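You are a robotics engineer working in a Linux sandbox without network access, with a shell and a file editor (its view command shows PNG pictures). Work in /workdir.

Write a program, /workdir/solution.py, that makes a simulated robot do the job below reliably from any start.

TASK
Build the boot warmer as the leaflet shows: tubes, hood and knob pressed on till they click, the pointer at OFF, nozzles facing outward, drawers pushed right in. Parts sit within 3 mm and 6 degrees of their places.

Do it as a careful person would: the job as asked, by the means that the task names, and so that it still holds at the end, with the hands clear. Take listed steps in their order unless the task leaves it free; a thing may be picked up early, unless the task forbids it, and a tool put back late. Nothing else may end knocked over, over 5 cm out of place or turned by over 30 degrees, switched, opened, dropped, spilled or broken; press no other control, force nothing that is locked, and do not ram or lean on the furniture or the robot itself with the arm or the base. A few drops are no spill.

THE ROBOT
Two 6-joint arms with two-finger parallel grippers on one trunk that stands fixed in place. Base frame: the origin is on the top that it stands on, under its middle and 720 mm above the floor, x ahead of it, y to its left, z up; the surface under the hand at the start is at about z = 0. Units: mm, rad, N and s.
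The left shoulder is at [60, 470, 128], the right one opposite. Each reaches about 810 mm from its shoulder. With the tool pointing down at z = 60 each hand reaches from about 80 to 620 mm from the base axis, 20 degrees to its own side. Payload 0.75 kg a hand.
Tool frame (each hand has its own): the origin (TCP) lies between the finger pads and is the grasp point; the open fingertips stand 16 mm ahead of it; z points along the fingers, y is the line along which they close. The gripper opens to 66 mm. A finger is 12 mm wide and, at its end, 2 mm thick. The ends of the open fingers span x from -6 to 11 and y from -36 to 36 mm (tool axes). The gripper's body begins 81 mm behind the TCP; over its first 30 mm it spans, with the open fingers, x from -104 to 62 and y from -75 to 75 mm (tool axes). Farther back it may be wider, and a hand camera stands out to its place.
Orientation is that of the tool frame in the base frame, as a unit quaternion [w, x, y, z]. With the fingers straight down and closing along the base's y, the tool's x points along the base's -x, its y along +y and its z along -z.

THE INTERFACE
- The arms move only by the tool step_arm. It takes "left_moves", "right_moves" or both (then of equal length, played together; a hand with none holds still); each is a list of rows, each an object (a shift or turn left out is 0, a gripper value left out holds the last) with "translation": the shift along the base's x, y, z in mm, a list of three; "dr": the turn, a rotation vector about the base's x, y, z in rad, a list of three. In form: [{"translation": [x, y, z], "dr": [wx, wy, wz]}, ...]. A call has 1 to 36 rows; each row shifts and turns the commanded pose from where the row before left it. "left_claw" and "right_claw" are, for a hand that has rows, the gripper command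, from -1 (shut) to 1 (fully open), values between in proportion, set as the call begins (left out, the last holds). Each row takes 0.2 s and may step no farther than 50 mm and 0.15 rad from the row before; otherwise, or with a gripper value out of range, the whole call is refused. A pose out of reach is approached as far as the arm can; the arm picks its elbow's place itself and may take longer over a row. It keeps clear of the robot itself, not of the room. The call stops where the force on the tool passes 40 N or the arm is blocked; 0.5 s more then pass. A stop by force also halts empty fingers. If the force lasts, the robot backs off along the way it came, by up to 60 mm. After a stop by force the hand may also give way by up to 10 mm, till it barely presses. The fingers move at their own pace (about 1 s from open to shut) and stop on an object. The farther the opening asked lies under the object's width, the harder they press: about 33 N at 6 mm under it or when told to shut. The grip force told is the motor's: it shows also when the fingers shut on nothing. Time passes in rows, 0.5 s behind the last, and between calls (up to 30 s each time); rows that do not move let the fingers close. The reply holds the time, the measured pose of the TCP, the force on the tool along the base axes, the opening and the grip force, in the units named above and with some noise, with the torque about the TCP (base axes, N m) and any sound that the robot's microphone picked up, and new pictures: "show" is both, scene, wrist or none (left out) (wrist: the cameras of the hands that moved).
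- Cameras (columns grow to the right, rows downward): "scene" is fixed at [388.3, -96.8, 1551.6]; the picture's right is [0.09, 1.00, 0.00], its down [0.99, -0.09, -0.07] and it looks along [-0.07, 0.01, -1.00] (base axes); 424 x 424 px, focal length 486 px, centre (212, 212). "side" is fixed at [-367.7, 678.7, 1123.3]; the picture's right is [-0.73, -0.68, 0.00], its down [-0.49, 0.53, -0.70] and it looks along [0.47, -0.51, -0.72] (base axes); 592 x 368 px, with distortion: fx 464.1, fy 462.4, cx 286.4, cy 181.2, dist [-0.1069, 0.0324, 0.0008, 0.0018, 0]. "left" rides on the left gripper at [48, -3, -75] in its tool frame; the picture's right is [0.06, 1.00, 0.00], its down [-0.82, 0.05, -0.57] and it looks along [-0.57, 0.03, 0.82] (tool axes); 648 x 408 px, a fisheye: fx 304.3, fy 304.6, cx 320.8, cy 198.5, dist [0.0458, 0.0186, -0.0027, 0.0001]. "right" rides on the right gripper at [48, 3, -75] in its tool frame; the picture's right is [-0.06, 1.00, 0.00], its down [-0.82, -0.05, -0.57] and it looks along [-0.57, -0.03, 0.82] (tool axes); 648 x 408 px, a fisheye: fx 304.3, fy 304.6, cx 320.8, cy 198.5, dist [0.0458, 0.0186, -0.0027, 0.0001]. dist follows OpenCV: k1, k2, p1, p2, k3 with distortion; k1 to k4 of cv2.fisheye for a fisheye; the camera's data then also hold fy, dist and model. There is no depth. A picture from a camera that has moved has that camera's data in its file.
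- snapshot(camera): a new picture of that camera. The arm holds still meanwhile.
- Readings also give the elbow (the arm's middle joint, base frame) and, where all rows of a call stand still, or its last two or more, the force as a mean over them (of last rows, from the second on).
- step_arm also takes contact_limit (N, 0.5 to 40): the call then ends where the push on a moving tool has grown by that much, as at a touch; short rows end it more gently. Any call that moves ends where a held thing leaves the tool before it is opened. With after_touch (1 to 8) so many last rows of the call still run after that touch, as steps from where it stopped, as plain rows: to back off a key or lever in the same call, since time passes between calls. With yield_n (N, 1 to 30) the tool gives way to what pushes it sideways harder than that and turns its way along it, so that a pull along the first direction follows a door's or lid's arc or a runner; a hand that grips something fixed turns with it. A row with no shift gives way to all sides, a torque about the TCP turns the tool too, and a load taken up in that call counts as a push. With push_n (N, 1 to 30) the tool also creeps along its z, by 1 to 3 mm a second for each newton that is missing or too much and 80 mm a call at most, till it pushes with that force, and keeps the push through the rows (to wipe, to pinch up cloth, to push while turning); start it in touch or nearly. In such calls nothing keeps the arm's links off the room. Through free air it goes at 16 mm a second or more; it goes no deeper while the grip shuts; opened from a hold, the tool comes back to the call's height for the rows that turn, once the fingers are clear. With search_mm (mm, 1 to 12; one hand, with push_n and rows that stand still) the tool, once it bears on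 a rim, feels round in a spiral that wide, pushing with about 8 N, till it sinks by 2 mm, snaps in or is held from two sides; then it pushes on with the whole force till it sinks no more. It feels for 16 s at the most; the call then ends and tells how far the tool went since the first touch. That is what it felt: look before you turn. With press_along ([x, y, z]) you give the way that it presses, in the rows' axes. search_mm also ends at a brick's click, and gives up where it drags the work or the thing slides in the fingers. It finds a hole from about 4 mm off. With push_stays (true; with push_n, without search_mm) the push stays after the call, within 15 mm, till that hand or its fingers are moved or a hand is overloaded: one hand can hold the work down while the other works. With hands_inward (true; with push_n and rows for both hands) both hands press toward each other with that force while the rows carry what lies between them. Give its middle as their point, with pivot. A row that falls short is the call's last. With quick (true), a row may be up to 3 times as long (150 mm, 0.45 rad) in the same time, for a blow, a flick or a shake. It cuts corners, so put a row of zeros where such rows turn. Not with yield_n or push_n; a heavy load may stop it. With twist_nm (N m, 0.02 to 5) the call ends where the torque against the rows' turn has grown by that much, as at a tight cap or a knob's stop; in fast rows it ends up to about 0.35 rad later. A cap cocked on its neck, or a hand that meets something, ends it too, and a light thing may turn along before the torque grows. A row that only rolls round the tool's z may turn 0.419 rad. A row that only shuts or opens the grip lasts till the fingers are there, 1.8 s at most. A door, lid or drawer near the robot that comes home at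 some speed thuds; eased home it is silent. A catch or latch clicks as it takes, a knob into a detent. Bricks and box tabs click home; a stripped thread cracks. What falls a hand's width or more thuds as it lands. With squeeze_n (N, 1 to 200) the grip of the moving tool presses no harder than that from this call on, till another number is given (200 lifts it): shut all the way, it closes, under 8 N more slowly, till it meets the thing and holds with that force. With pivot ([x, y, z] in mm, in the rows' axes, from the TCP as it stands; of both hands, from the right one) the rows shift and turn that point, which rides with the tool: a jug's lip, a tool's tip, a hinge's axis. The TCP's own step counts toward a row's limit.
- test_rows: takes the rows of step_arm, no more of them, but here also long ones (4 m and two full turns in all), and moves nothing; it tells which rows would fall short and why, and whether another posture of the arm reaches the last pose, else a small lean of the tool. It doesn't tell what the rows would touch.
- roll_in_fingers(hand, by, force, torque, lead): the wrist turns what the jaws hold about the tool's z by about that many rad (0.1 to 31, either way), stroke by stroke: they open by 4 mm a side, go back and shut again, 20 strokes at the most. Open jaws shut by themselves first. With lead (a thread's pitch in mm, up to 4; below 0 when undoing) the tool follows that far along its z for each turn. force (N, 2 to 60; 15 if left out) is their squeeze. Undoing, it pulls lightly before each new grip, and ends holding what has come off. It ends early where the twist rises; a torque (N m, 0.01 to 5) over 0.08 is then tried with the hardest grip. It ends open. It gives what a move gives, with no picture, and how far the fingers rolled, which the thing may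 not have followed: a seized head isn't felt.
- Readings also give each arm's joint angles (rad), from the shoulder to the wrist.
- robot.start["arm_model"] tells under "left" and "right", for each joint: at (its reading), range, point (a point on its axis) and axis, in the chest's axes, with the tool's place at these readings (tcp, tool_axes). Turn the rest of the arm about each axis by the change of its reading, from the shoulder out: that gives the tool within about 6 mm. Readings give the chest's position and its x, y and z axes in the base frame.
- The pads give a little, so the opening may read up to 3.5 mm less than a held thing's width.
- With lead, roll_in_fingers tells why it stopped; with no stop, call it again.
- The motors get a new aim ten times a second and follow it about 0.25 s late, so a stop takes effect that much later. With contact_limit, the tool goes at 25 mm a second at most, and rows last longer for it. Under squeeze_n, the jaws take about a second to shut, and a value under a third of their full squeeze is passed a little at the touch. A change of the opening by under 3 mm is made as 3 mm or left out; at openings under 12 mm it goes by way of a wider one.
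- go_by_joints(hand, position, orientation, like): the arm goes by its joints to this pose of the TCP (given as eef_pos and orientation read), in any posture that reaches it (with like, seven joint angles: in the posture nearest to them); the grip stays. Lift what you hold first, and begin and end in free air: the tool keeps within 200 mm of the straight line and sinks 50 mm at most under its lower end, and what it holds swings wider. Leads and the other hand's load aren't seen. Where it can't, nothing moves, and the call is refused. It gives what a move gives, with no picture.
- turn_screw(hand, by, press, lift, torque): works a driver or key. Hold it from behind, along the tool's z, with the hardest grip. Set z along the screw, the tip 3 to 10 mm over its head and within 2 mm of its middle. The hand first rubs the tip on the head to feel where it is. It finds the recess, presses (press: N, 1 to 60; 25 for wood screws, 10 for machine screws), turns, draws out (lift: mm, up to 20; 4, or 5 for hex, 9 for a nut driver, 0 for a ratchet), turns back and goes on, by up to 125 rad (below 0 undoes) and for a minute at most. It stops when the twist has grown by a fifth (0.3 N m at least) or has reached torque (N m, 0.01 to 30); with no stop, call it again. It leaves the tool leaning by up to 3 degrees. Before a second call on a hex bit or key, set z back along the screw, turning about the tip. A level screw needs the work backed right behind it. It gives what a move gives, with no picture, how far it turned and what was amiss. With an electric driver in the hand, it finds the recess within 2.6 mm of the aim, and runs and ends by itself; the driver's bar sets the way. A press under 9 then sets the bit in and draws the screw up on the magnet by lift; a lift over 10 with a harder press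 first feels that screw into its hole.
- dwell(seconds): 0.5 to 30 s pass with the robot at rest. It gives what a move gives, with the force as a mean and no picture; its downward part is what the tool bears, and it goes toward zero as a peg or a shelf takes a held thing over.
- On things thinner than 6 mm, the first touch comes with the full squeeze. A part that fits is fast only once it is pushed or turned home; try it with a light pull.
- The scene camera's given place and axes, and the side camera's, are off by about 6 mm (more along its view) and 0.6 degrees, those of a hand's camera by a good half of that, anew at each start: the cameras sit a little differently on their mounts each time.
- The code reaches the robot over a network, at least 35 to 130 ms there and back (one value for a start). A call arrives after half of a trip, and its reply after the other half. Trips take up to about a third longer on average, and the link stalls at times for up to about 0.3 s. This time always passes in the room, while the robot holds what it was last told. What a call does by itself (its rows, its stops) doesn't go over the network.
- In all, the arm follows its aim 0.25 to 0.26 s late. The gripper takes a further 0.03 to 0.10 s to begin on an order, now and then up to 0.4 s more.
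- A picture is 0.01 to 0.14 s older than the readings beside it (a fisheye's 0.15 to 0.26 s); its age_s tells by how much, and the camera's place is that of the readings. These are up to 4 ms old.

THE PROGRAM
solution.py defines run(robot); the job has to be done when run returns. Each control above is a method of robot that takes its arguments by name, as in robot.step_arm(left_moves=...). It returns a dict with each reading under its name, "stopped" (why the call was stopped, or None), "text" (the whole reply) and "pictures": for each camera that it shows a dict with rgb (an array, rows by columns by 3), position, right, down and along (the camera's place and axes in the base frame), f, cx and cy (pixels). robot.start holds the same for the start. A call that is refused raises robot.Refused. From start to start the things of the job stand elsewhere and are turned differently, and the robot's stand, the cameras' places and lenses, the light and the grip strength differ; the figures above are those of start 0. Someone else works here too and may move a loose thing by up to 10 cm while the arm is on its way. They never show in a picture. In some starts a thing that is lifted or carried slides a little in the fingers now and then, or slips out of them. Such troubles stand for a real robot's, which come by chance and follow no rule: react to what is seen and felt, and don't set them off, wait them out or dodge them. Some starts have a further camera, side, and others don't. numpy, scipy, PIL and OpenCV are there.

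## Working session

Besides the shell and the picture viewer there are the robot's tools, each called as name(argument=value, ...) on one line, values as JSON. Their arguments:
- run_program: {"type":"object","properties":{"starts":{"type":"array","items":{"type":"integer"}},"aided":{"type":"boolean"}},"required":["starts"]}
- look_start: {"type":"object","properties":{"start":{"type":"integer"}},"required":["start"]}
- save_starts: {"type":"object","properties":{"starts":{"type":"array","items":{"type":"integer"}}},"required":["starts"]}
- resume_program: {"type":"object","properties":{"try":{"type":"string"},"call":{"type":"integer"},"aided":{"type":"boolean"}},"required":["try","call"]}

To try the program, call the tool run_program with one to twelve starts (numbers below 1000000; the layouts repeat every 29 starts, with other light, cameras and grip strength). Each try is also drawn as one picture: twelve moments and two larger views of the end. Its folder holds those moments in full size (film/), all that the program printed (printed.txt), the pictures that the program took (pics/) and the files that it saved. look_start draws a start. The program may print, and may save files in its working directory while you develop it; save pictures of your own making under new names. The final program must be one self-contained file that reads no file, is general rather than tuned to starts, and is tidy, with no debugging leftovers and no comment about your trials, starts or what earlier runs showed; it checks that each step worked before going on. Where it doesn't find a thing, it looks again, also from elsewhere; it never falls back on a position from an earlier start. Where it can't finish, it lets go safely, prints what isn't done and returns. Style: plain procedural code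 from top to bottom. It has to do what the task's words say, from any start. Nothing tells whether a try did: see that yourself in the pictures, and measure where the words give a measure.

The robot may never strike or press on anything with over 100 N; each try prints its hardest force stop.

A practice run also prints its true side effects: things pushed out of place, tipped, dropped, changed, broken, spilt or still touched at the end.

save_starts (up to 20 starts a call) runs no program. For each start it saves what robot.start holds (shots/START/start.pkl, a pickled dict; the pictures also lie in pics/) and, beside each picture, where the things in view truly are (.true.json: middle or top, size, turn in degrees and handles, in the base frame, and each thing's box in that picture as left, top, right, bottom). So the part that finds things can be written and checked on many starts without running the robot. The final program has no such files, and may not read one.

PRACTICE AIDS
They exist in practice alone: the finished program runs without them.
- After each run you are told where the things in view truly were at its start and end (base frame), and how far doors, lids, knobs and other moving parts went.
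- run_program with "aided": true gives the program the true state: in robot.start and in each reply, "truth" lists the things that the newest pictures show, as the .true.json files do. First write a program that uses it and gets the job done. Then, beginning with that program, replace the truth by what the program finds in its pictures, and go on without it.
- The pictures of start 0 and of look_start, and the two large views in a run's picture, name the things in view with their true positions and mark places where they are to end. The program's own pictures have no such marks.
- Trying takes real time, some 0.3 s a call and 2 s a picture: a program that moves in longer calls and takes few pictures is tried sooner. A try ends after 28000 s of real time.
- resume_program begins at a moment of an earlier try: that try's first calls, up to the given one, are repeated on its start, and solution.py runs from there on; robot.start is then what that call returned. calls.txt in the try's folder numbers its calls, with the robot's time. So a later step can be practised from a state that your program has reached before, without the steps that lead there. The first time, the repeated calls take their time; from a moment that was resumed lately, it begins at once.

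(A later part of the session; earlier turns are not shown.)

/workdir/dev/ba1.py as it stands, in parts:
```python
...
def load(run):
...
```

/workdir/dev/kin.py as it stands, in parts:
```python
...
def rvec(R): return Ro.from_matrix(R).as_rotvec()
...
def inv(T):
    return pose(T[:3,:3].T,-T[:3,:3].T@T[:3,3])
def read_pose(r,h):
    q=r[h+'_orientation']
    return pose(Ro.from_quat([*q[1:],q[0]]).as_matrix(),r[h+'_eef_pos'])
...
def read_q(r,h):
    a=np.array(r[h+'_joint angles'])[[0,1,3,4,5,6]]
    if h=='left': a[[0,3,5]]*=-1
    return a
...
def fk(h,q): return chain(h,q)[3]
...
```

View /workdir/tmp/a.png

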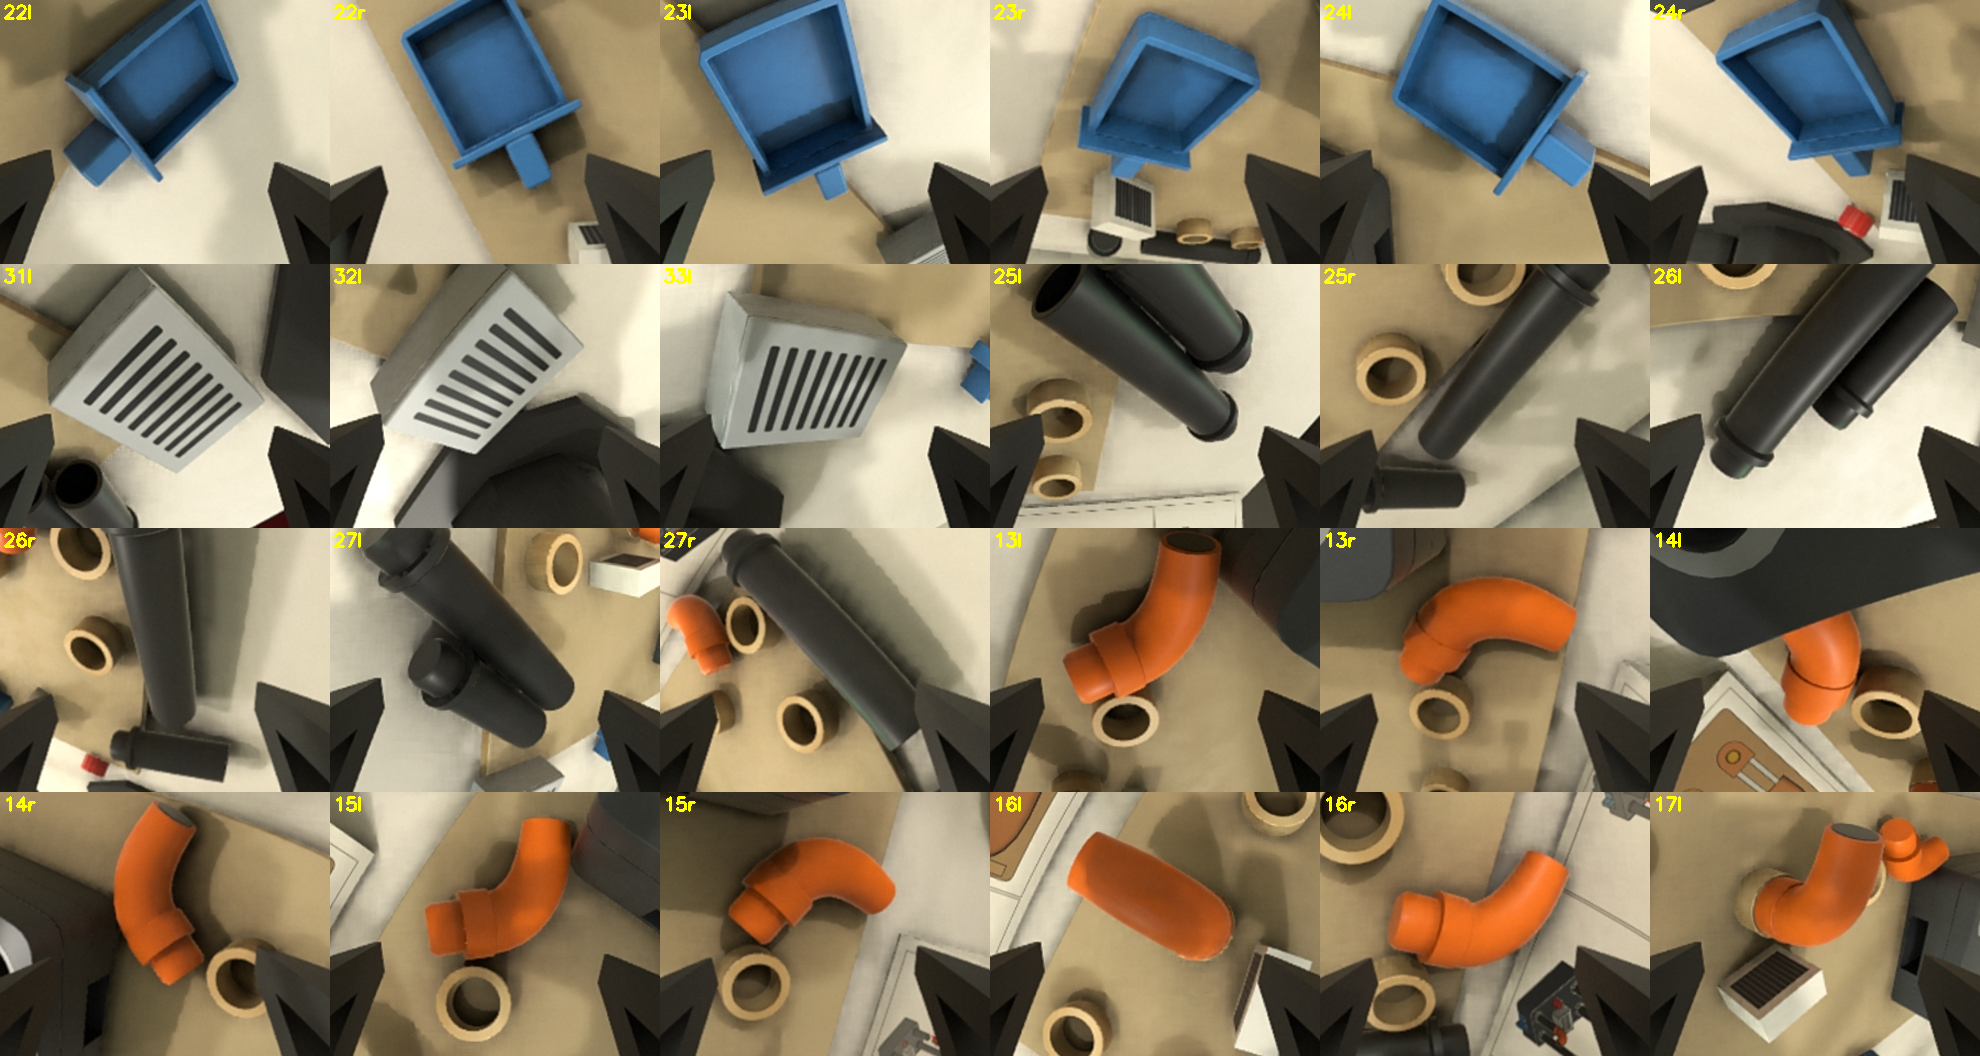

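View /workdir/tmp/b.png

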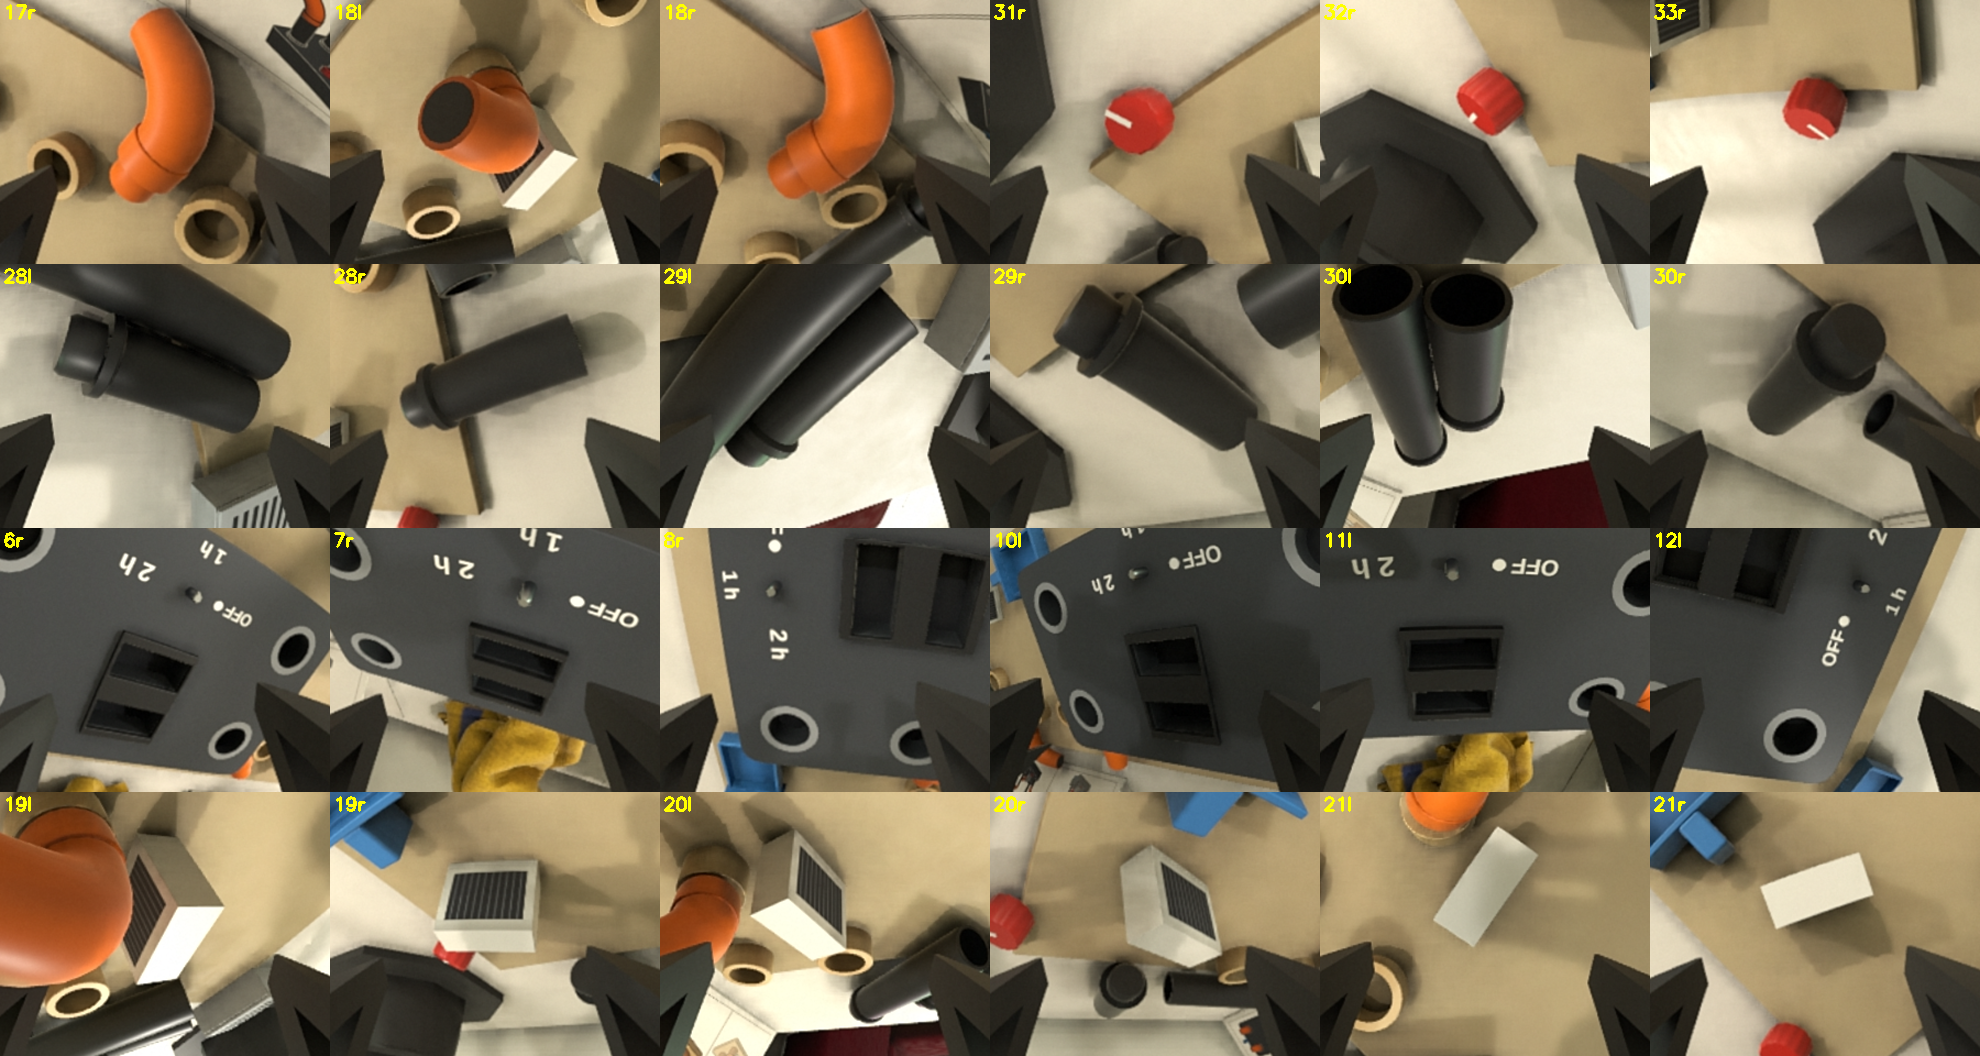

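```bash
mkdir -p /workdir/src; cd /workdir; cat > src/10_geom.py <<'E'
"""Builds the boot warmer with two arms and their hand cameras.

All places are kept in the frame of the work board: its origin lies on the table under the middle of
the base, x points away from the robot and y to the left. Each arm is first calibrated against that
frame. Parts are found and measured by fitting their shapes to the edges in the pictures.
Units are mm, rad, N and s; a pose is a 4 x 4 matrix.
"""
from types import SimpleNamespace as Record

import cv2
import numpy as np
from scipy.ndimage import distance_transform_edt
from scipy.spatial import ConvexHull, cKDTree
from scipy.spatial.transform import Rotation

X, Y, Z = np.eye(3)
DEG = np.pi / 180
SIDE = {"left": 1, "right": -1}
OTHER = {"left": "right", "right": "left"}


# ---------------------------------------------------------------- poses

def rot(vector):
    return cv2.Rodrigues(np.array(vector, float))[0]


def rotvec(R):
    return Rotation.from_matrix(R).as_rotvec()


def norm(v):
    return np.sqrt((np.asarray(v, float) ** 2).sum(-1))


def unit(v):
    return v / (norm(v)[..., None] + 1e-12)


def pose(place=(0, 0, 0), turn=(0, 0, 0)):
    T = np.eye(4)
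    T[:3, :3] = rot(turn)
    T[:3, 3] = place
    return T


def frame(place, z, y):
    """The pose whose z axis is z and whose y axis lies nearest to y."""
    z = unit(z)
    y = unit(y - z * (z @ y))
    T = pose(place)
    T[:3, :3] = np.column_stack([np.cross(y, z), y, z])
    return T


def invert(T):
    back = np.eye(4)
    back[:3, :3] = T[:3, :3].T
    back[:3, 3] = -T[:3, :3].T @ T[:3, 3]
    return back


def apply(T, points):
    return np.asarray(points) @ T[:3, :3].T + T[:3, 3]


def twist(six):
    return pose(six[3:], six[:3])


def untwist(T):
    return np.r_[rotvec(T[:3, :3]), T[:3, 3]]


def angle(a, b):
    return np.arccos(np.clip(unit(a) @ unit(b), -1, 1))


def grid(*axes):
    return np.stack(np.meshgrid(*axes, indexing="ij"), -1).reshape(-1, len(axes))


# ---------------------------------------------------------------- the arms

UPPER_ARM, ELBOW_SET, FOREARM, HAND = 300.0, 59.55, 300.0, 199.8
JOINT_LOW = np.array([-3.05, -1.81, 0.035, -3.05, -1.83, -3.05])
JOINT_HIGH = np.array([3.05, 1.22, 3.10, 3.05, 2.19, 3.05])


def about_z(a):
    c, s = np.cos(a), np.sin(a)
    return np.array([[c, -s, 0], [s, c, 0], [0, 0, 1]])


def about_y(a):
    c, s = np.cos(a), np.sin(a)
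    return np.array([[c, 0, s], [0, 1, 0], [-s, 0, c]])


def links(q):
    """Elbow, wrist and tool pose for the joint angles q, seen from the shoulder."""
    R = about_z(q[0]) @ about_y(q[1])
    elbow = R @ [ELBOW_SET, 0, UPPER_ARM]
    R = R @ about_y(q[2])
    wrist = elbow + FOREARM * R[:, 2]
    T = np.eye(4)
    T[:3, :3] = R @ about_z(q[3]) @ about_y(q[4]) @ about_z(q[5])
    T[:3, 3] = wrist + HAND * T[:3, 2]
    return elbow, wrist, T


def joints_for(T, flip=False):
    """Joint angles for a tool pose seen from the shoulder, or None. flip bends the wrist backward."""
    wrist = T[:3, 3] - HAND * T[:3, 2]
    out = np.hypot(wrist[0], wrist[1])
    upper, bend = np.hypot(ELBOW_SET, UPPER_ARM), np.arctan2(ELBOW_SET, UPPER_ARM)
    c = (out ** 2 + wrist[2] ** 2 - upper ** 2 - FOREARM ** 2) / (2 * upper * FOREARM)
    if abs(c) > 1:
        return None
    waist, elbow = np.arctan2(wrist[1], wrist[0]), np.arccos(c) + bend
    shoulder = np.arctan2(out, wrist[2]) - np.arctan2(FOREARM * np.sqrt(1 - c * c), upper + FOREARM * c) - bend
    M = (about_z(waist) @ about_y(shoulder + elbow)).T @ T[:3, :3]
    s = -1 if flip else 1
    q = np.array([waist, shoulder, elbow, np.arctan2(s * M[1, 2], s * M[0, 2]),
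                  s * np.arccos(np.clip(M[2, 2], -1, 1)), np.arctan2(s * M[2, 1], -s * M[2, 0])])
    return q if (q > JOINT_LOW).all() and (q < JOINT_HIGH).all() else None


def shoulder_of(hand):
    return pose([60, 470 * SIDE[hand], 128])


def read_tool(reply, hand):
    w, x, y, z = reply[hand + "_orientation"]
    return pose(reply[hand + "_eef_pos"], Rotation.from_quat([x, y, z, w]).as_rotvec())


def read_joints(reply, hand):
    """The six joint angles, signed alike for both arms and refined by the finer reading of the tool's place."""
    q = np.array(reply[hand + "_joint angles"])[[0, 1, 3, 4, 5, 6]]
    q[[0, 3, 5]] *= -SIDE[hand]
    miss = np.array(reply[hand + "_eef_pos"]) - (shoulder_of(hand) @ links(q)[2])[:3, 3]
    slopes = np.array([links(q + step)[2][:3, 3] - links(q)[2][:3, 3] for step in np.eye(6) * 1e-3]).T
    return q + 1e-3 * slopes.T @ np.linalg.solve(slopes @ slopes.T + 0.01 * np.eye(3), miss)
E
cat > src/20_mesh.py <<'E'


# ---------------------------------------------------------------- shapes

def circle(radius, z, at=(0, 0), n=24):
    a = np.arange(n) * 2 * np.pi / n
    radius = radius * (1 + 3.3 / n ** 2)
    return np.column_stack([at[0] + radius * np.cos(a), at[1] + radius * np.sin(a), np.full(n, float(z))])


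def rectangle(half_x, half_y, z, at=(0, 0), corner=0):
    points = []
    for k, (i, j) in enumerate([(1, 1), (-1, 1), (-1, -1), (1, -1)]):
        for a in (k + np.linspace(0, 1, 5 if corner else 1)) * np.pi / 2:
            points.append([at[0] + i * (half_x - corner) + corner * np.cos(a),
                           at[1] + j * (half_y - corner) + corner * np.sin(a), z])
    return np.array(points, float)


def loft(rings, paints, T=np.eye(4)):
    """A skin over anticlockwise rings, closed at both ends; paints is one name, or one for each band and cap."""
    ends = [np.tile(ring.mean(0), (len(ring), 1)) for ring in (rings[0], rings[-1])]
    rings = apply(T, np.array([ends[0], *rings, ends[1]]))
    return rings, [paints] * (len(rings) - 1) if isinstance(paints, str) else paints


def lathe(profile, paints, at=(0, 0), n=24):
    return loft([circle(radius, z, at, n) for radius, z in profile], paints)


def block(low, high, paint):
    half, at = (np.array(high) - low) / 2, (np.array(high) + low) / 2
    return loft([rectangle(half[0], half[1], z, at) for z in (low[2], high[2])], paint)


def patch(rings, paints, T=np.eye(4)):
    """A flat print on a surface: its outlines from the outside in, and the paints around and within them."""
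    middle = rings[0].mean(0)
    rim = middle + (rings[0] - middle) * 1.01
    return apply(T, np.array([rim, *rings, np.tile(middle, (len(rim), 1))])), paints


def shape(*skins):
    """Joins skins into faces with normals and paints, and the edges between the faces."""
    quads, paints, ends, sides = [], [], [], []
    for rings, names in skins:
        n, first = rings.shape[1], len(quads)
        for k, name in enumerate(names):
            for i in range(n):
                j, face = (i + 1) % n, first + k * n + i
                quads.append([rings[k, i], rings[k, j], rings[k + 1, j], rings[k + 1, i]])
                paints.append(name)
                ends.append([rings[k, j], rings[k + 1, j]])
                sides.append([face, first + k * n + j])
                if k:
                    ends.append([rings[k, i], rings[k, j]])
                    sides.append([face, face - n])
    quads, paints, sides = np.array(quads), np.array(paints), np.array(sides)
    normals = unit(np.cross(quads[:, 2] - quads[:, 0], quads[:, 3] - quads[:, 1]))
    sharp = (normals[sides[:, 0]] * normals[sides[:, 1]]).sum(1) < 0.75
    return Record(quads=quads, normals=normals, middles=quads.mean(1), paints=paints, ends=np.array(ends),
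                  sides=sides, sharp=sharp, printed=paints[sides[:, 0]] != paints[sides[:, 1]])


def scatter(model, spacing):
    """Points about spacing apart on a shape's faces, and the face of each."""
    points, faces = [], []
    for face, (a, b, c, d) in enumerate(model.quads):
        counts = [int(max(norm(b - a), norm(c - d)) * 2 / spacing) + 2, int(max(norm(d - a), norm(c - b)) * 2 / spacing) + 2]
        u, v = grid(*[np.linspace(0, 1, count) for count in counts]).T[..., None]
        points.append((a * (1 - u) + b * u) * (1 - v) + (d * (1 - u) + c * u) * v)
        faces += [face] * len(u)
    points = np.vstack(points)
    keep = np.unique(np.round(points / spacing), axis=0, return_index=True)[1]
    return points[keep], np.array(faces)[keep]


def hidden(model, eye, points, margin=1.0):
    """Which points the shape covers as seen from eye; all in the shape's frame."""
    height = ((model.middles - eye) * model.normals).sum(1)
    front = height < -1e-6
    corners, lines = model.quads[front] - eye, points - eye
    walls = np.cross(corners, np.roll(corners, -1, 1)).transpose(1, 2, 0)
    through = (lines @ walls[0] <= 1e-6) & (lines @ walls[1] <= 1e-6)
    through &= (lines @ walls[2] <= 1e-6) & (lines @ walls[3] <= 1e-6)
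    i, j = np.nonzero(through)
    share = height[front][j] / np.minimum((lines[i] * model.normals[front][j]).sum(1), -1e-9)
    covered = np.zeros(len(points), bool)
    covered[i[(1 - share) * norm(lines[i]) > margin]] = True
    return covered
E
cat > src/30_vision.py <<'E'


# ---------------------------------------------------------------- pictures

BRIGHTNESS = {"black": 0, "dark": 1, "orange": 2, "red": 2, "blue": 2, "ring": 3, "wood": 3, "grey": 4, "white": 5}


def project(lens, points):
    """Pixels of points that are given in the camera's frame."""
    out = np.hypot(points[..., 0], points[..., 1]) + 1e-9
    if lens.get("model") == "fisheye":
        a, k = np.arctan2(out, points[..., 2]), lens["dist"]
        b = a * a
        scale = a * (1 + b * (k[0] + b * (k[1] + b * (k[2] + b * k[3])))) / out
    else:
        scale = 1 / np.maximum(points[..., 2], 1e-3)
    return np.stack([lens["cx"] + lens["f"] * scale * points[..., 0],
                     lens["cy"] + lens.get("fy", lens["f"]) * scale * points[..., 1]], -1)


def rays(lens, pixels):
    """Directions, in a hand camera's frame, in which it sees these pixels."""
    x, y = (pixels[..., 0] - lens["cx"]) / lens["f"], (pixels[..., 1] - lens["cy"]) / lens["fy"]
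    out, a = np.hypot(x, y) + 1e-12, np.linspace(0, 1.6, 800)
    a = np.interp(out, a * np.polyval([*lens["dist"][::-1], 1], a * a), a)
    return np.stack([np.sin(a) * x / out, np.sin(a) * y / out, np.cos(a)], -1)


def sample(image, pixels):
    flat = pixels.reshape(-1, 2).astype(np.float32)
    padded = np.vstack([flat, np.zeros((1000 - len(flat) % 1000, 2), np.float32)]).reshape(-1, 1000, 2)
    values = cv2.remap(image, padded, None, cv2.INTER_LINEAR, borderMode=cv2.BORDER_REPLICATE)
    return values.reshape(-1, *image.shape[2:])[:len(flat)].reshape(pixels.shape[:-1] + image.shape[2:])


def ramp(value, low, high):
    return np.clip((value - low) / (high - low), 0, 1)


def given_camera(picture):
    return frame(picture["position"], np.array(picture["along"]), np.array(picture["down"]))


def in_picture(view, pixels, margin=3):
    rows, columns = view.colour.shape[:2]
    inside = (pixels > margin).all(-1) & (pixels < [columns - 1 - margin, rows - 1 - margin]).all(-1)
    return inside & (norm(pixels - [view.lens["cx"], view.lens["cy"]]) < 350)


def make_view(picture, camera):
    """A picture scaled to its white, with a map for each paint of how well the pixels match it."""
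    rgb = picture["rgb"].astype(np.float32)
    few = rgb[::4, ::4].reshape(-1, 3) + 1
    plain = few[(few.max(1) < 1.32 * few.min(1)) & (few.max(1) < 250) & (few.mean(1) > 0.7 * np.percentile(few.mean(1), 90))]
    cast = np.median(plain / plain.mean(1, keepdims=True), 0) if len(plain) > 200 else np.ones(3)
    colour = (rgb / cast / np.clip(np.percentile(few.max(1), 90), 110, 235)).astype(np.float32)
    red, green, blue = cv2.split(cv2.GaussianBlur(colour, (0, 0), 0.7) + 0.02)
    top, low = np.maximum(np.maximum(red, green), blue), np.minimum(np.minimum(red, green), blue)
    plain = ramp(top - low - 0.2 * top, 0.08, 0.0)
    warm = ramp(green / red, 0.72, 0.6) * ramp(blue / red, 0.62, 0.5) * ramp(red, 0.12, 0.2)
    maps = {"orange": warm * ramp((green - blue) / (red - blue + 1e-3), 0.08, 0.16),
            "red": warm * ramp((green - blue) / (red - blue + 1e-3), 0.18, 0.1),
            "blue": ramp(blue - 1.2 * red, 0.02, 0.09),
            "dark": ramp(top, 0.56, 0.4) * plain,
            "black": ramp(top, 0.7, 0.45) * plain,
            "wood": ramp(blue / red, 0.9, 0.82) * ramp(green / red, 0.62, 0.72) * ramp(top, 0.15, 0.25),
            "ring": ramp(top, 0.15, 0.25) * plain,
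            "grey": ramp(top, 0.2, 0.35) * ramp(low / top, 0.68, 0.8),
            "white": ramp(top, 0.3, 0.45) * ramp(low / top, 0.62, 0.76)}
    lens = {key: picture[key] for key in ("f", "fy", "cx", "cy", "dist", "model") if key in picture}
    return Record(colour=colour, maps=maps, lens=lens, camera=camera, covers=[])


def outline(model, T, view, spacing, covers=()):
    """Points along the edges of a shape at pose T that show in the view, spacing pixels apart."""
    to_camera = invert(view.camera) @ T
    eye = invert(to_camera)[:3, 3]
    front = (((eye - model.middles) * model.normals).sum(1) > 0)[model.sides]
    rim = front[:, 0] != front[:, 1]
    edges = np.flatnonzero(rim | (model.sharp | model.printed) & front[:, 0])
    a, b = unit(model.ends[edges, 0] - eye), unit(model.ends[edges, 1] - eye)
    run = np.r_[0, np.cumsum(norm(a - b))] * view.lens["f"]
    at = np.interp(np.arange(spacing / 2, run[-1], spacing), run, np.arange(len(run)))
    edges, share = edges[np.minimum(at.astype(int), len(edges) - 1)], at % 1
    along = model.ends[edges, 1] - model.ends[edges, 0]
    points = model.ends[edges, 0] + share[:, None] * along
    rim, sides = rim[edges], model.sides[edges]
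    inner, outer = np.where(front[edges, :1], sides, sides[:, ::-1]).T
    away = np.where(rim[:, None], model.normals[inner] + model.normals[outer], points - model.middles[inner])
    along = unit(np.where((rim & ~model.sharp[edges])[:, None], np.cross(away, points - eye), along))
    across = unit(np.cross(along, points - eye))
    across *= np.sign((across * away).sum(1))[:, None]
    pixels = project(view.lens, apply(to_camera, points))
    tangent = unit(project(view.lens, apply(to_camera, points + 0.1 * along)) - pixels)
    normal = tangent[:, ::-1] * [1, -1]
    normal *= np.sign(((project(view.lens, apply(to_camera, points + 0.1 * across)) - pixels) * normal).sum(1))[:, None]
    shown = in_picture(view, pixels) & (apply(to_camera, points)[:, 2] > 10)
    shown &= rim | (np.abs(model.normals[inner] * unit(points - eye)).sum(1) > 0.1)
    beside = across * (norm(points - eye) / view.lens["f"])[:, None]
    shown[shown] = ~hidden(model, eye, (points + 0.3 * beside * rim[:, None])[shown], 1.5)
    for cover, place in [*view.covers, *covers]:
        to_cover = invert(place) @ T
        probes = apply(to_cover, np.vstack([(points + 3 * beside)[shown], (points - 3 * beside)[shown]]))
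        shown[shown] = ~hidden(cover, apply(to_cover, eye), probes, 2.5).reshape(2, -1).any(0)
    found = dict(points=points, pixels=pixels, normal=normal, tangent=tangent, rim=rim, edges=edges, share=share,
                 inner=model.paints[inner], outer=np.where(rim, "", model.paints[outer]))
    return Record(**{key: value[shown] for key, value in found.items()})


def find_edges(view, line, reach):
    """For each outline point: how far out along its normal the matching edge lies, and how clear that edge is."""
    steps = np.arange(-reach - 2.5, reach + 2.6, 0.5)
    pixels = line.pixels[:, None] + steps[:, None] * line.normal[:, None]
    colour = sum(sample(view.colour, pixels + side * line.tangent[:, None]) for side in (-1, 0, 1)) / 3
    colour = colour ** 1.5
    change = (colour[:, 6:-3] - colour[:, 3:-6] + colour[:, 7:-2] - colour[:, 4:-5])[:, :len(steps) - 9]
    change = colour[:, 6:-2] - colour[:, 2:-6] + 2 * (colour[:, 5:-3] - colour[:, 3:-5])
    strength = norm(change) / 3.5
    level = np.maximum(colour[:, 8:], colour[:, :-8]).max(2) + 0.08
    score = strength / (strength + 0.12 * level)
    for inner, outer in set(zip(line.inner, line.outer)):
        rows = (line.inner == inner) & (line.outer == outer)
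        match = sample(view.maps[inner], pixels[rows])
        score[rows] *= 0.15 + 0.85 * match[:, :-8]
        if not outer:
            score[rows] *= 1 - (0.2 if inner in ("white", "grey", "wood") else 0.5) * match[:, 8:]
            if inner == "dark":
                score[rows] *= np.where(change[rows].sum(2) > 0, 1, 0.3)
        elif outer == inner:
            score[rows] *= 0.7 * match[:, 8:]
        else:
            score[rows] *= change[rows].sum(2) * (BRIGHTNESS[outer] - BRIGHTNESS[inner]) > 0
    steps = steps[5:-5]
    low, middle, high = strength[:, :-2], strength[:, 1:-1], strength[:, 2:]
    score = score[:, 1:-1] * (middle >= low) * (middle > high) * in_picture(view, pixels[:, 5:-5], 1)
    best = np.arange(len(score)), (score * np.exp(-0.4 * (steps / reach) ** 2)).argmax(1)
    fine = 0.25 * (low[best] - high[best]) / np.minimum(low[best] - 2 * middle[best] + high[best], -1e-9)
    return steps[best[1]] + np.clip(fine, -0.25, 0.25), ramp(score[best], 0.1, 0.5)


def fit(model, T, views, spread, reaches=(6, 4, 2.5, 1.5), pivot=None, covers=(), spacing=3):
    """Moves a shape from pose T onto the edges in the views.

    spread tells how far it may turn about and shift along the axes of pivot, which is T unless given.
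    The result holds the pose, the share of the edges that were met, and how firmly they hold the pose.
    """
    pivot = T if pivot is None else pivot
    local, moved, prior = invert(pivot) @ T, np.zeros(6), np.diag(1 / np.square(spread))
    firmness, met, count = np.zeros((6, 6)), 0.0, 0
    for reach in reaches:
        points, planes, heights, weights, rims = [], [], [], [], []
        for view in views:
            line = outline(model, pivot @ twist(moved) @ local, view, spacing, covers)
            if not len(line.points):
                continue
            offset, clear = find_edges(view, line, reach)
            edge = line.pixels + offset[:, None] * line.normal
            camera = invert(pivot) @ view.camera
            ray = rays(view.lens, edge)
            plane = unit(np.cross(ray, rays(view.lens, edge + line.tangent))) @ camera[:3, :3].T
            plane *= view.lens["f"] / norm(apply(twist(moved) @ local, line.points) - camera[:3, 3])[:, None]
            points.append(apply(local, line.points))
            planes.append(plane)
            heights.append(plane @ camera[:3, 3])
            weights.append(clear)
            rims.append(line.outer != line.inner)
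        if not points:
            break
        points, planes, heights, weights, rims = map(np.concatenate, (points, planes, heights, weights, rims))
        for scale in np.array([0.7, 0.4, 0.25, 0.2]) * reach + 0.2:
            turned = points @ rot(moved[:3]).T
            miss = ((turned + moved[3:]) * planes).sum(1) - heights
            slopes = np.hstack([np.cross(turned, planes), planes])
            weighted = slopes.T * (weights / (1 + (miss / scale) ** 2) ** 2 * spacing / 3)
            firmness = weighted @ slopes
            step = -np.linalg.solve(firmness + prior, weighted @ miss + prior @ moved)
            moved = np.r_[rotvec(rot(step[:3]) @ rot(moved[:3])), moved[3:] + step[3:]]
        count = rims.sum()
        met = (weights * np.exp(-0.5 * (miss / 0.8) ** 2))[rims].sum() / max(count, 1)
    return Record(T=pivot @ twist(moved) @ local, met=met, length=count * spacing, firmness=firmness, moved=moved)
E
sed -i '/change = (colour\[:, 6:-3\]/d' src/30_vision.py
cat > dev/dims.py <<'E'
def m_tube(d,L):
    return shape(lathe([(d['rs']-d['ch'],-16),(d['rs'],-16+d['chz']),(d['rs'],0),(d['rf'],0),(d['rf'],d['hf']),(d['rb'],d['hf']),(d['rb'],L+d['dl']),(d['ri'],L+d['dl']),(d['ri'],L-30)],['dark']*8+['black']*2))
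D_tube=dict(rs=13,ch=1.2,chz=1.5,rf=19,hf=4,rb=16,ri=13,dl=0)
def m_nozzle(d):
    rings=[circle(r,z) for r,z in[(d['rs']-d['ch'],d['z0']),(d['rs'],d['z0']+d['chz']),(d['rs'],0),(d['rc'],0),(d['rc'],d['hc'])]]
    for k,t in enumerate([0,.17,.33,.5,.67,.83,1]):
        pass
    ts=np.linspace(0,1,11)
    P=np.array([[0,0,d['hc']],[0,0,d['hc']+d['b1']],[d['ex']-d['b2']*np.sin(d['ea']/57.3),0,d['ez']-d['b2']*np.cos(d['ea']/57.3)],[d['ex'],0,d['ez']]])
    for t in ts:
        c=np.array([(1-t)**3,3*t*(1-t)**2,3*t*t*(1-t),t**3])@P; tn=np.array([(1-t)**2,2*t*(1-t),t*t])@np.diff(P,axis=0)
        w=np.array([(1-t)**3,3*t*(1-t)**2,3*t*t*(1-t),t**3])
        rings.append(apply(frame(c,tn,Y),circle(1,0)*[w@[d['r0'],d['a1'],d['a2'],d['a3']],w@[d['r0'],d['c1'],d['c2'],d['c3']],0]))
    m=rings[-1].mean(0); rings.append(m+(rings[-1]-m)*d['in']/100)
    return shape(loft(rings,['orange']*len(rings)+['black']))
D_nozzle=dict(rs=12.3,ch=1.2,z0=-16,chz=1.5,rc=16.5,hc=14,b1=18,b2=22,ex=45,ez=49,ea=72,r0=15.3,a1=15.3,a2=15,a3=11.5,c1=15.3,c2=15.3,c3=15,**{'in':85})
def m_drawer(d):
    x0,x1=d['x0'],d['xp']; c=((x0+x1)/2,0); hx=(x1-x0)/2
    return shape(loft([rectangle(hx,d['w'],d['zb'],c),rectangle(hx,d['w'],d['h'],c),rectangle(hx-d['t'],d['w']-d['t'],d['h'],c),rectangle(hx-d['t'],d['w']-d['t'],d['zf'],c)],'blue'),
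      block([x1,-d['pw'],d['pz0']],[x1+d['pt'],d['pw'],d['pz1']],'blue'),block([x1+d['pt']-.5,-d['hw'],d['hz0']],[d['x1'],d['hw'],d['hz1']],'blue'))
D_drawer=dict(x0=-49,xp=22,w=28,zb=0,h=20,t=2.5,zf=2.5,pw=33,pz0=0,pz1=26,pt=3,hw=7,hz0=4,hz1=22,x1=49)
def m_hood(d):
    return shape(loft([rectangle(d['a']-2.5,d['b']-2.5,28),rectangle(d['a']-2.5,d['b']-2.5,0),rectangle(d['a'],d['b'],0),rectangle(d['a'],d['b'],d['h'])],'grey'),
      *[patch([rectangle(d['sl'],d['sw'],d['h']+.05,(0,(k-3.5)*d['p']))],['grey','black']) for k in range(8)])
D_hood=dict(a=29,b=39,h=31,sl=20,sw=1.7,p=7.5)
def m_knob(d):
    return shape(lathe([(d['r'],0),(d['r'],d['h']-d['c']),(d['r']-d['c'],d['h'])],'red'),patch([rectangle(d['pl'],d['pw'],d['h']+.05,(d['pc'],0))],['red','white']))
D_knob=dict(r=14.7,h=18,c=1.5,pl=5.5,pw=1.3,pc=8.5)
def m_cart(d):
    return shape(loft([rectangle(d['a']-d['ta'],d['b']-d['tb'],0),rectangle(d['a'],d['b'],d['th']),rectangle(d['a'],d['b'],d['h'])],'white'),
      *[patch([rectangle(d['wa'],d['wh'],0)],['white','black'],frame([0,s*(d['b']+.05),d['wz']],s*Y,Z)) for s in(-1,1)])
D_cart=dict(a=23,b=10,ta=.5,tb=.5,th=3,h=44,wa=19,wh=16,wz=22)
MAKE={'long':(lambda d:m_tube(d,140),D_tube,[0,0,62]),'shor':(lambda d:m_tube(d,80),D_tube,[0,0,32]),'oran':(m_nozzle,D_nozzle,[16,0,22]),'blue':(m_drawer,D_drawer,[0,0,13]),'grey':(m_hood,D_hood,[0,0,15.5]),'red ':(m_knob,D_knob,[0,0,9]),'whit':(m_cart,D_cart,[0,0,22])}
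def draw(view,items,s=2,crop=None):
    im=np.clip(view.colour[...,::-1]**.8*220,0,255).astype(np.uint8); im=cv2.resize(im,None,fx=s,fy=s,interpolation=cv2.INTER_CUBIC)
    U=[]
    for m,T in items:
        l=outline(m,T,view,2); U.append(l.pixels)
        for u in l.pixels: cv2.circle(im,tuple(np.round(((u+.5)*s-.5)*16).astype(int)),12,(0,255,0),-1,cv2.LINE_AA,4)
    if crop:
        U=np.vstack(U); c=((U.min(0)+U.max(0))/2*s).astype(int) if len(U) else np.array([324,204])*s; im=cv2.copyMakeBorder(im,crop,crop,crop,crop,0)[c[1]+crop//2:c[1]+crop//2+crop,c[0]+crop//2:c[0]+crop//2+crop]
    return im
def sheet(T,cols,f):
    T=list(T)
    while len(T)%cols: T.append(T[0]*0)
    cv2.imwrite(f,np.vstack([np.hstack(T[i:i+cols]) for i in range(0,len(T),cols)]))
E
cat > dev/cal24.py <<'E'
import sys; sys.path.insert(0,'/workdir/dev')
from vis0 import *
g,V=pickle.load(open('tmp/V3.pkl','rb')); out={}
for run in ('005_start6','005_start24'):
  for h in SIDE:
    D=[(read_q(v['r'],h),read_pose(v['r'],h),v['T'],v['B']) for v in V if v['run']==run and v['h']==h]
    C0=np.mean([inv(read_pose(v['r'],h))@pose(None,v['B'])@v['T0'] for v in V if v['run']==run and v['h']==h],0); U,_,W=np.linalg.svd(C0[:3,:3]); C0[:3,:3]=U@W
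    sg=np.array([.06]*6+[.007]*3+[3]*3+[.01]*3+[30]*3); S=pose(None,[60,470*SIDE[h],128])
    def f(x):
        x=x*sg; o=[]
        for q,Tr,C,B in D:
            M=pose(None,-B)@S@twist(x[12:18])@inv(S)@fk(h,q+x[:6])@inv(fk(h,q))@Tr@twist(x[6:12])@C0
            o.append(np.r_[rvec(C[:3,:3]@M[:3,:3].T)/.0015,(C[:3,3]-M[:3,3])/.4])
        return np.r_[np.ravel(o),x/sg]
    x=least_squares(f,np.zeros(18),loss='soft_l1').x*sg
    out[run.split('start')[1],h]=dict(off=x[:6],mount=twist(x[6:12])@C0,stand=pose(None,-D[0][3])@S@twist(x[12:18]))
    print(h,C0[:3].ravel(),out[run.split('start')[1],h]['mount'][:3,3])
pickle.dump(out,open('tmp/cal.pkl','wb'))
E
python3 dev/cal24.py
cat > dev/fitparts.py <<'E'
import pickle,glob
for f in ['src/10_geom.py','src/20_mesh.py','src/30_vision.py','dev/dims.py']: exec(open('/workdir/'+f).read())
np.set_printoptions(precision=2,suppress=True,linewidth=200)
CAL=pickle.load(open('tmp/cal.pkl','rb'))
def cview(r,h,st):
    c=CAL[st,h]; v=make_view(r['pictures'][h],c['stand']@links(read_joints(r,h)+c['off'])[2]@c['mount']); v.hand=h; v.tool=v.camera@invert(c['mount']); v.opening=r[h+'_opening']; return v
if __name__=='__main__':
  L=pickle.load(open('runs/006_start24/log.pkl','rb')); TR=pickle.load(open('tmp/T.pkl','rb'))[24]; B=np.array([345,-25,0]); out=[]; tiles=[]
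  for t in TR:
    if t['size'][0]>200: continue
    c=np.array(t['centre'])-B; h='left' if c[1]>0 else 'right'
    if 'nozzle' in t['name'] and t['tilt']==0: continue
    vs=[cview(r,h,'24') for tg,r in L if isinstance(tg,dict) and tg.get(h)==t['name']]
    vs=[v for v in vs if norm(apply(invert(v.tool),c)[:2]-[12,0])<35]
    mk,d,cen=MAKE[t['name'][:4]]; m=mk(d); best=None
    for a in range(0,360,10):
      for b in ([0,90,180,270] if t['tilt']<50 else [0]) if 'nozzle' not in t['name'] else (90,270,60,120,240,300):
        if t['tilt']<50:
            if t['tilt']==0 and a>0 or a%30: continue
            R=pose(turn=np.array([np.cos(a*DEG),np.sin(a*DEG),0])*t['tilt']*DEG)@pose(turn=Z*(t['yaw']+b)*DEG)
        else: R=pose(turn=Z*a*DEG)@pose(turn=Y*t['tilt']*DEG)@pose(turn=Z*b*DEG)
        f=fit(m,pose(c)@R@pose(-np.array(cen)),vs,[.1]*3+[3]*3,(7,4),pivot=pose(c),spacing=8)
        if best is None or f.met>best.met: best=f
    f=fit(m,best.T,vs,[.2]*3+[5]*3,(8,6,4,3,2,1.5),pivot=pose(c)); print(t['name'],len(vs),'%.2f'%f.met,apply(f.T,cen)-c,t['yaw'],t['tilt'],np.degrees(np.arctan2(f.T[1,0],f.T[0,0])).round(),np.degrees(np.arccos(f.T[2,2])).round())
    out.append((t['name'][:4],f.T,vs)); tiles+=[draw(v,[(m,f.T)],1.3,280) for v in vs[:3]]
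  pickle.dump([(k,T,[(v.hand,v.camera) for v in vs]) for k,T,vs in out],open('tmp/pf.pkl','wb')); sheet(tiles,7,'tmp/a.png')
E
time python3 dev/fitparts.py
```

```text
left [  0.06  -0.82  -0.57  47.84   1.     0.05   0.03  -2.83  -0.    -0.58   0.82 -74.12] [ 41.69  -5.4  -69.84]
right [ -0.06  -0.82  -0.57  47.96   1.    -0.05  -0.03   2.69   0.    -0.58   0.82 -74.61] [ 49.89   3.18 -73.05]
left [  0.06  -0.82  -0.57  48.02   1.     0.05   0.03  -2.87   0.    -0.58   0.82 -74.32] [ 48.07  -1.79 -71.23]
right [ -0.06  -0.82  -0.57  47.95   1.    -0.05  -0.03   3.22  -0.    -0.57   0.82 -74.15] [ 52.4    7.56 -78.89]
orange nozzle 3 0.43 [-1.26 -0.16 -1.29] -52.0 104 -52.0 103.0
orange nozzle 3 0.48 [ 0.59  1.36 -1.05] -32.0 90 -30.0 88.0
orange nozzle 3 0.43 [ 0.33 -0.28  0.09] 78.0 88 78.0 87.0
white filter cartridge 3 0.55 [ 0.13 -0.23 -1.02] -74.0 0 -74.0 0.0
blue drip drawer 3 0.35 [ 1.    0.71 -1.36] 74.0 10 74.0 6.0
white filter cartridge 3 0.49 [ 0.3   0.47 -0.29] -22.0 0 -23.0 1.0
blue drip drawer 3 0.37 [-0.03  0.65 -1.38] -90.0 0 -90.0 1.0
long air tube 3 0.46 [ 0.11 -1.32 -1.17] 142.0 86 176.0 86.0
long air tube 3 0.39 [-0.91  0.02 -0.18] -168.0 95 -77.0 95.0
short air tube 3 0.44 [ 0.91 -0.28 -1.14] 136.0 84 -55.0 84.0
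short air tube 3 0.38 [-0.28  0.12 -1.91] -20.0 98 52.0 99.0
grey filter hood 3 0.42 [-0.71 -0.32 -0.3 ] 174.0 9 174.0 9.0
red timer knob 3 0.73 [-0.79  0.33 -1.08] 31.0 27 -150.0 26.0
real	0m15.213s
user	0m14.691s
sys	0m0.704s
```

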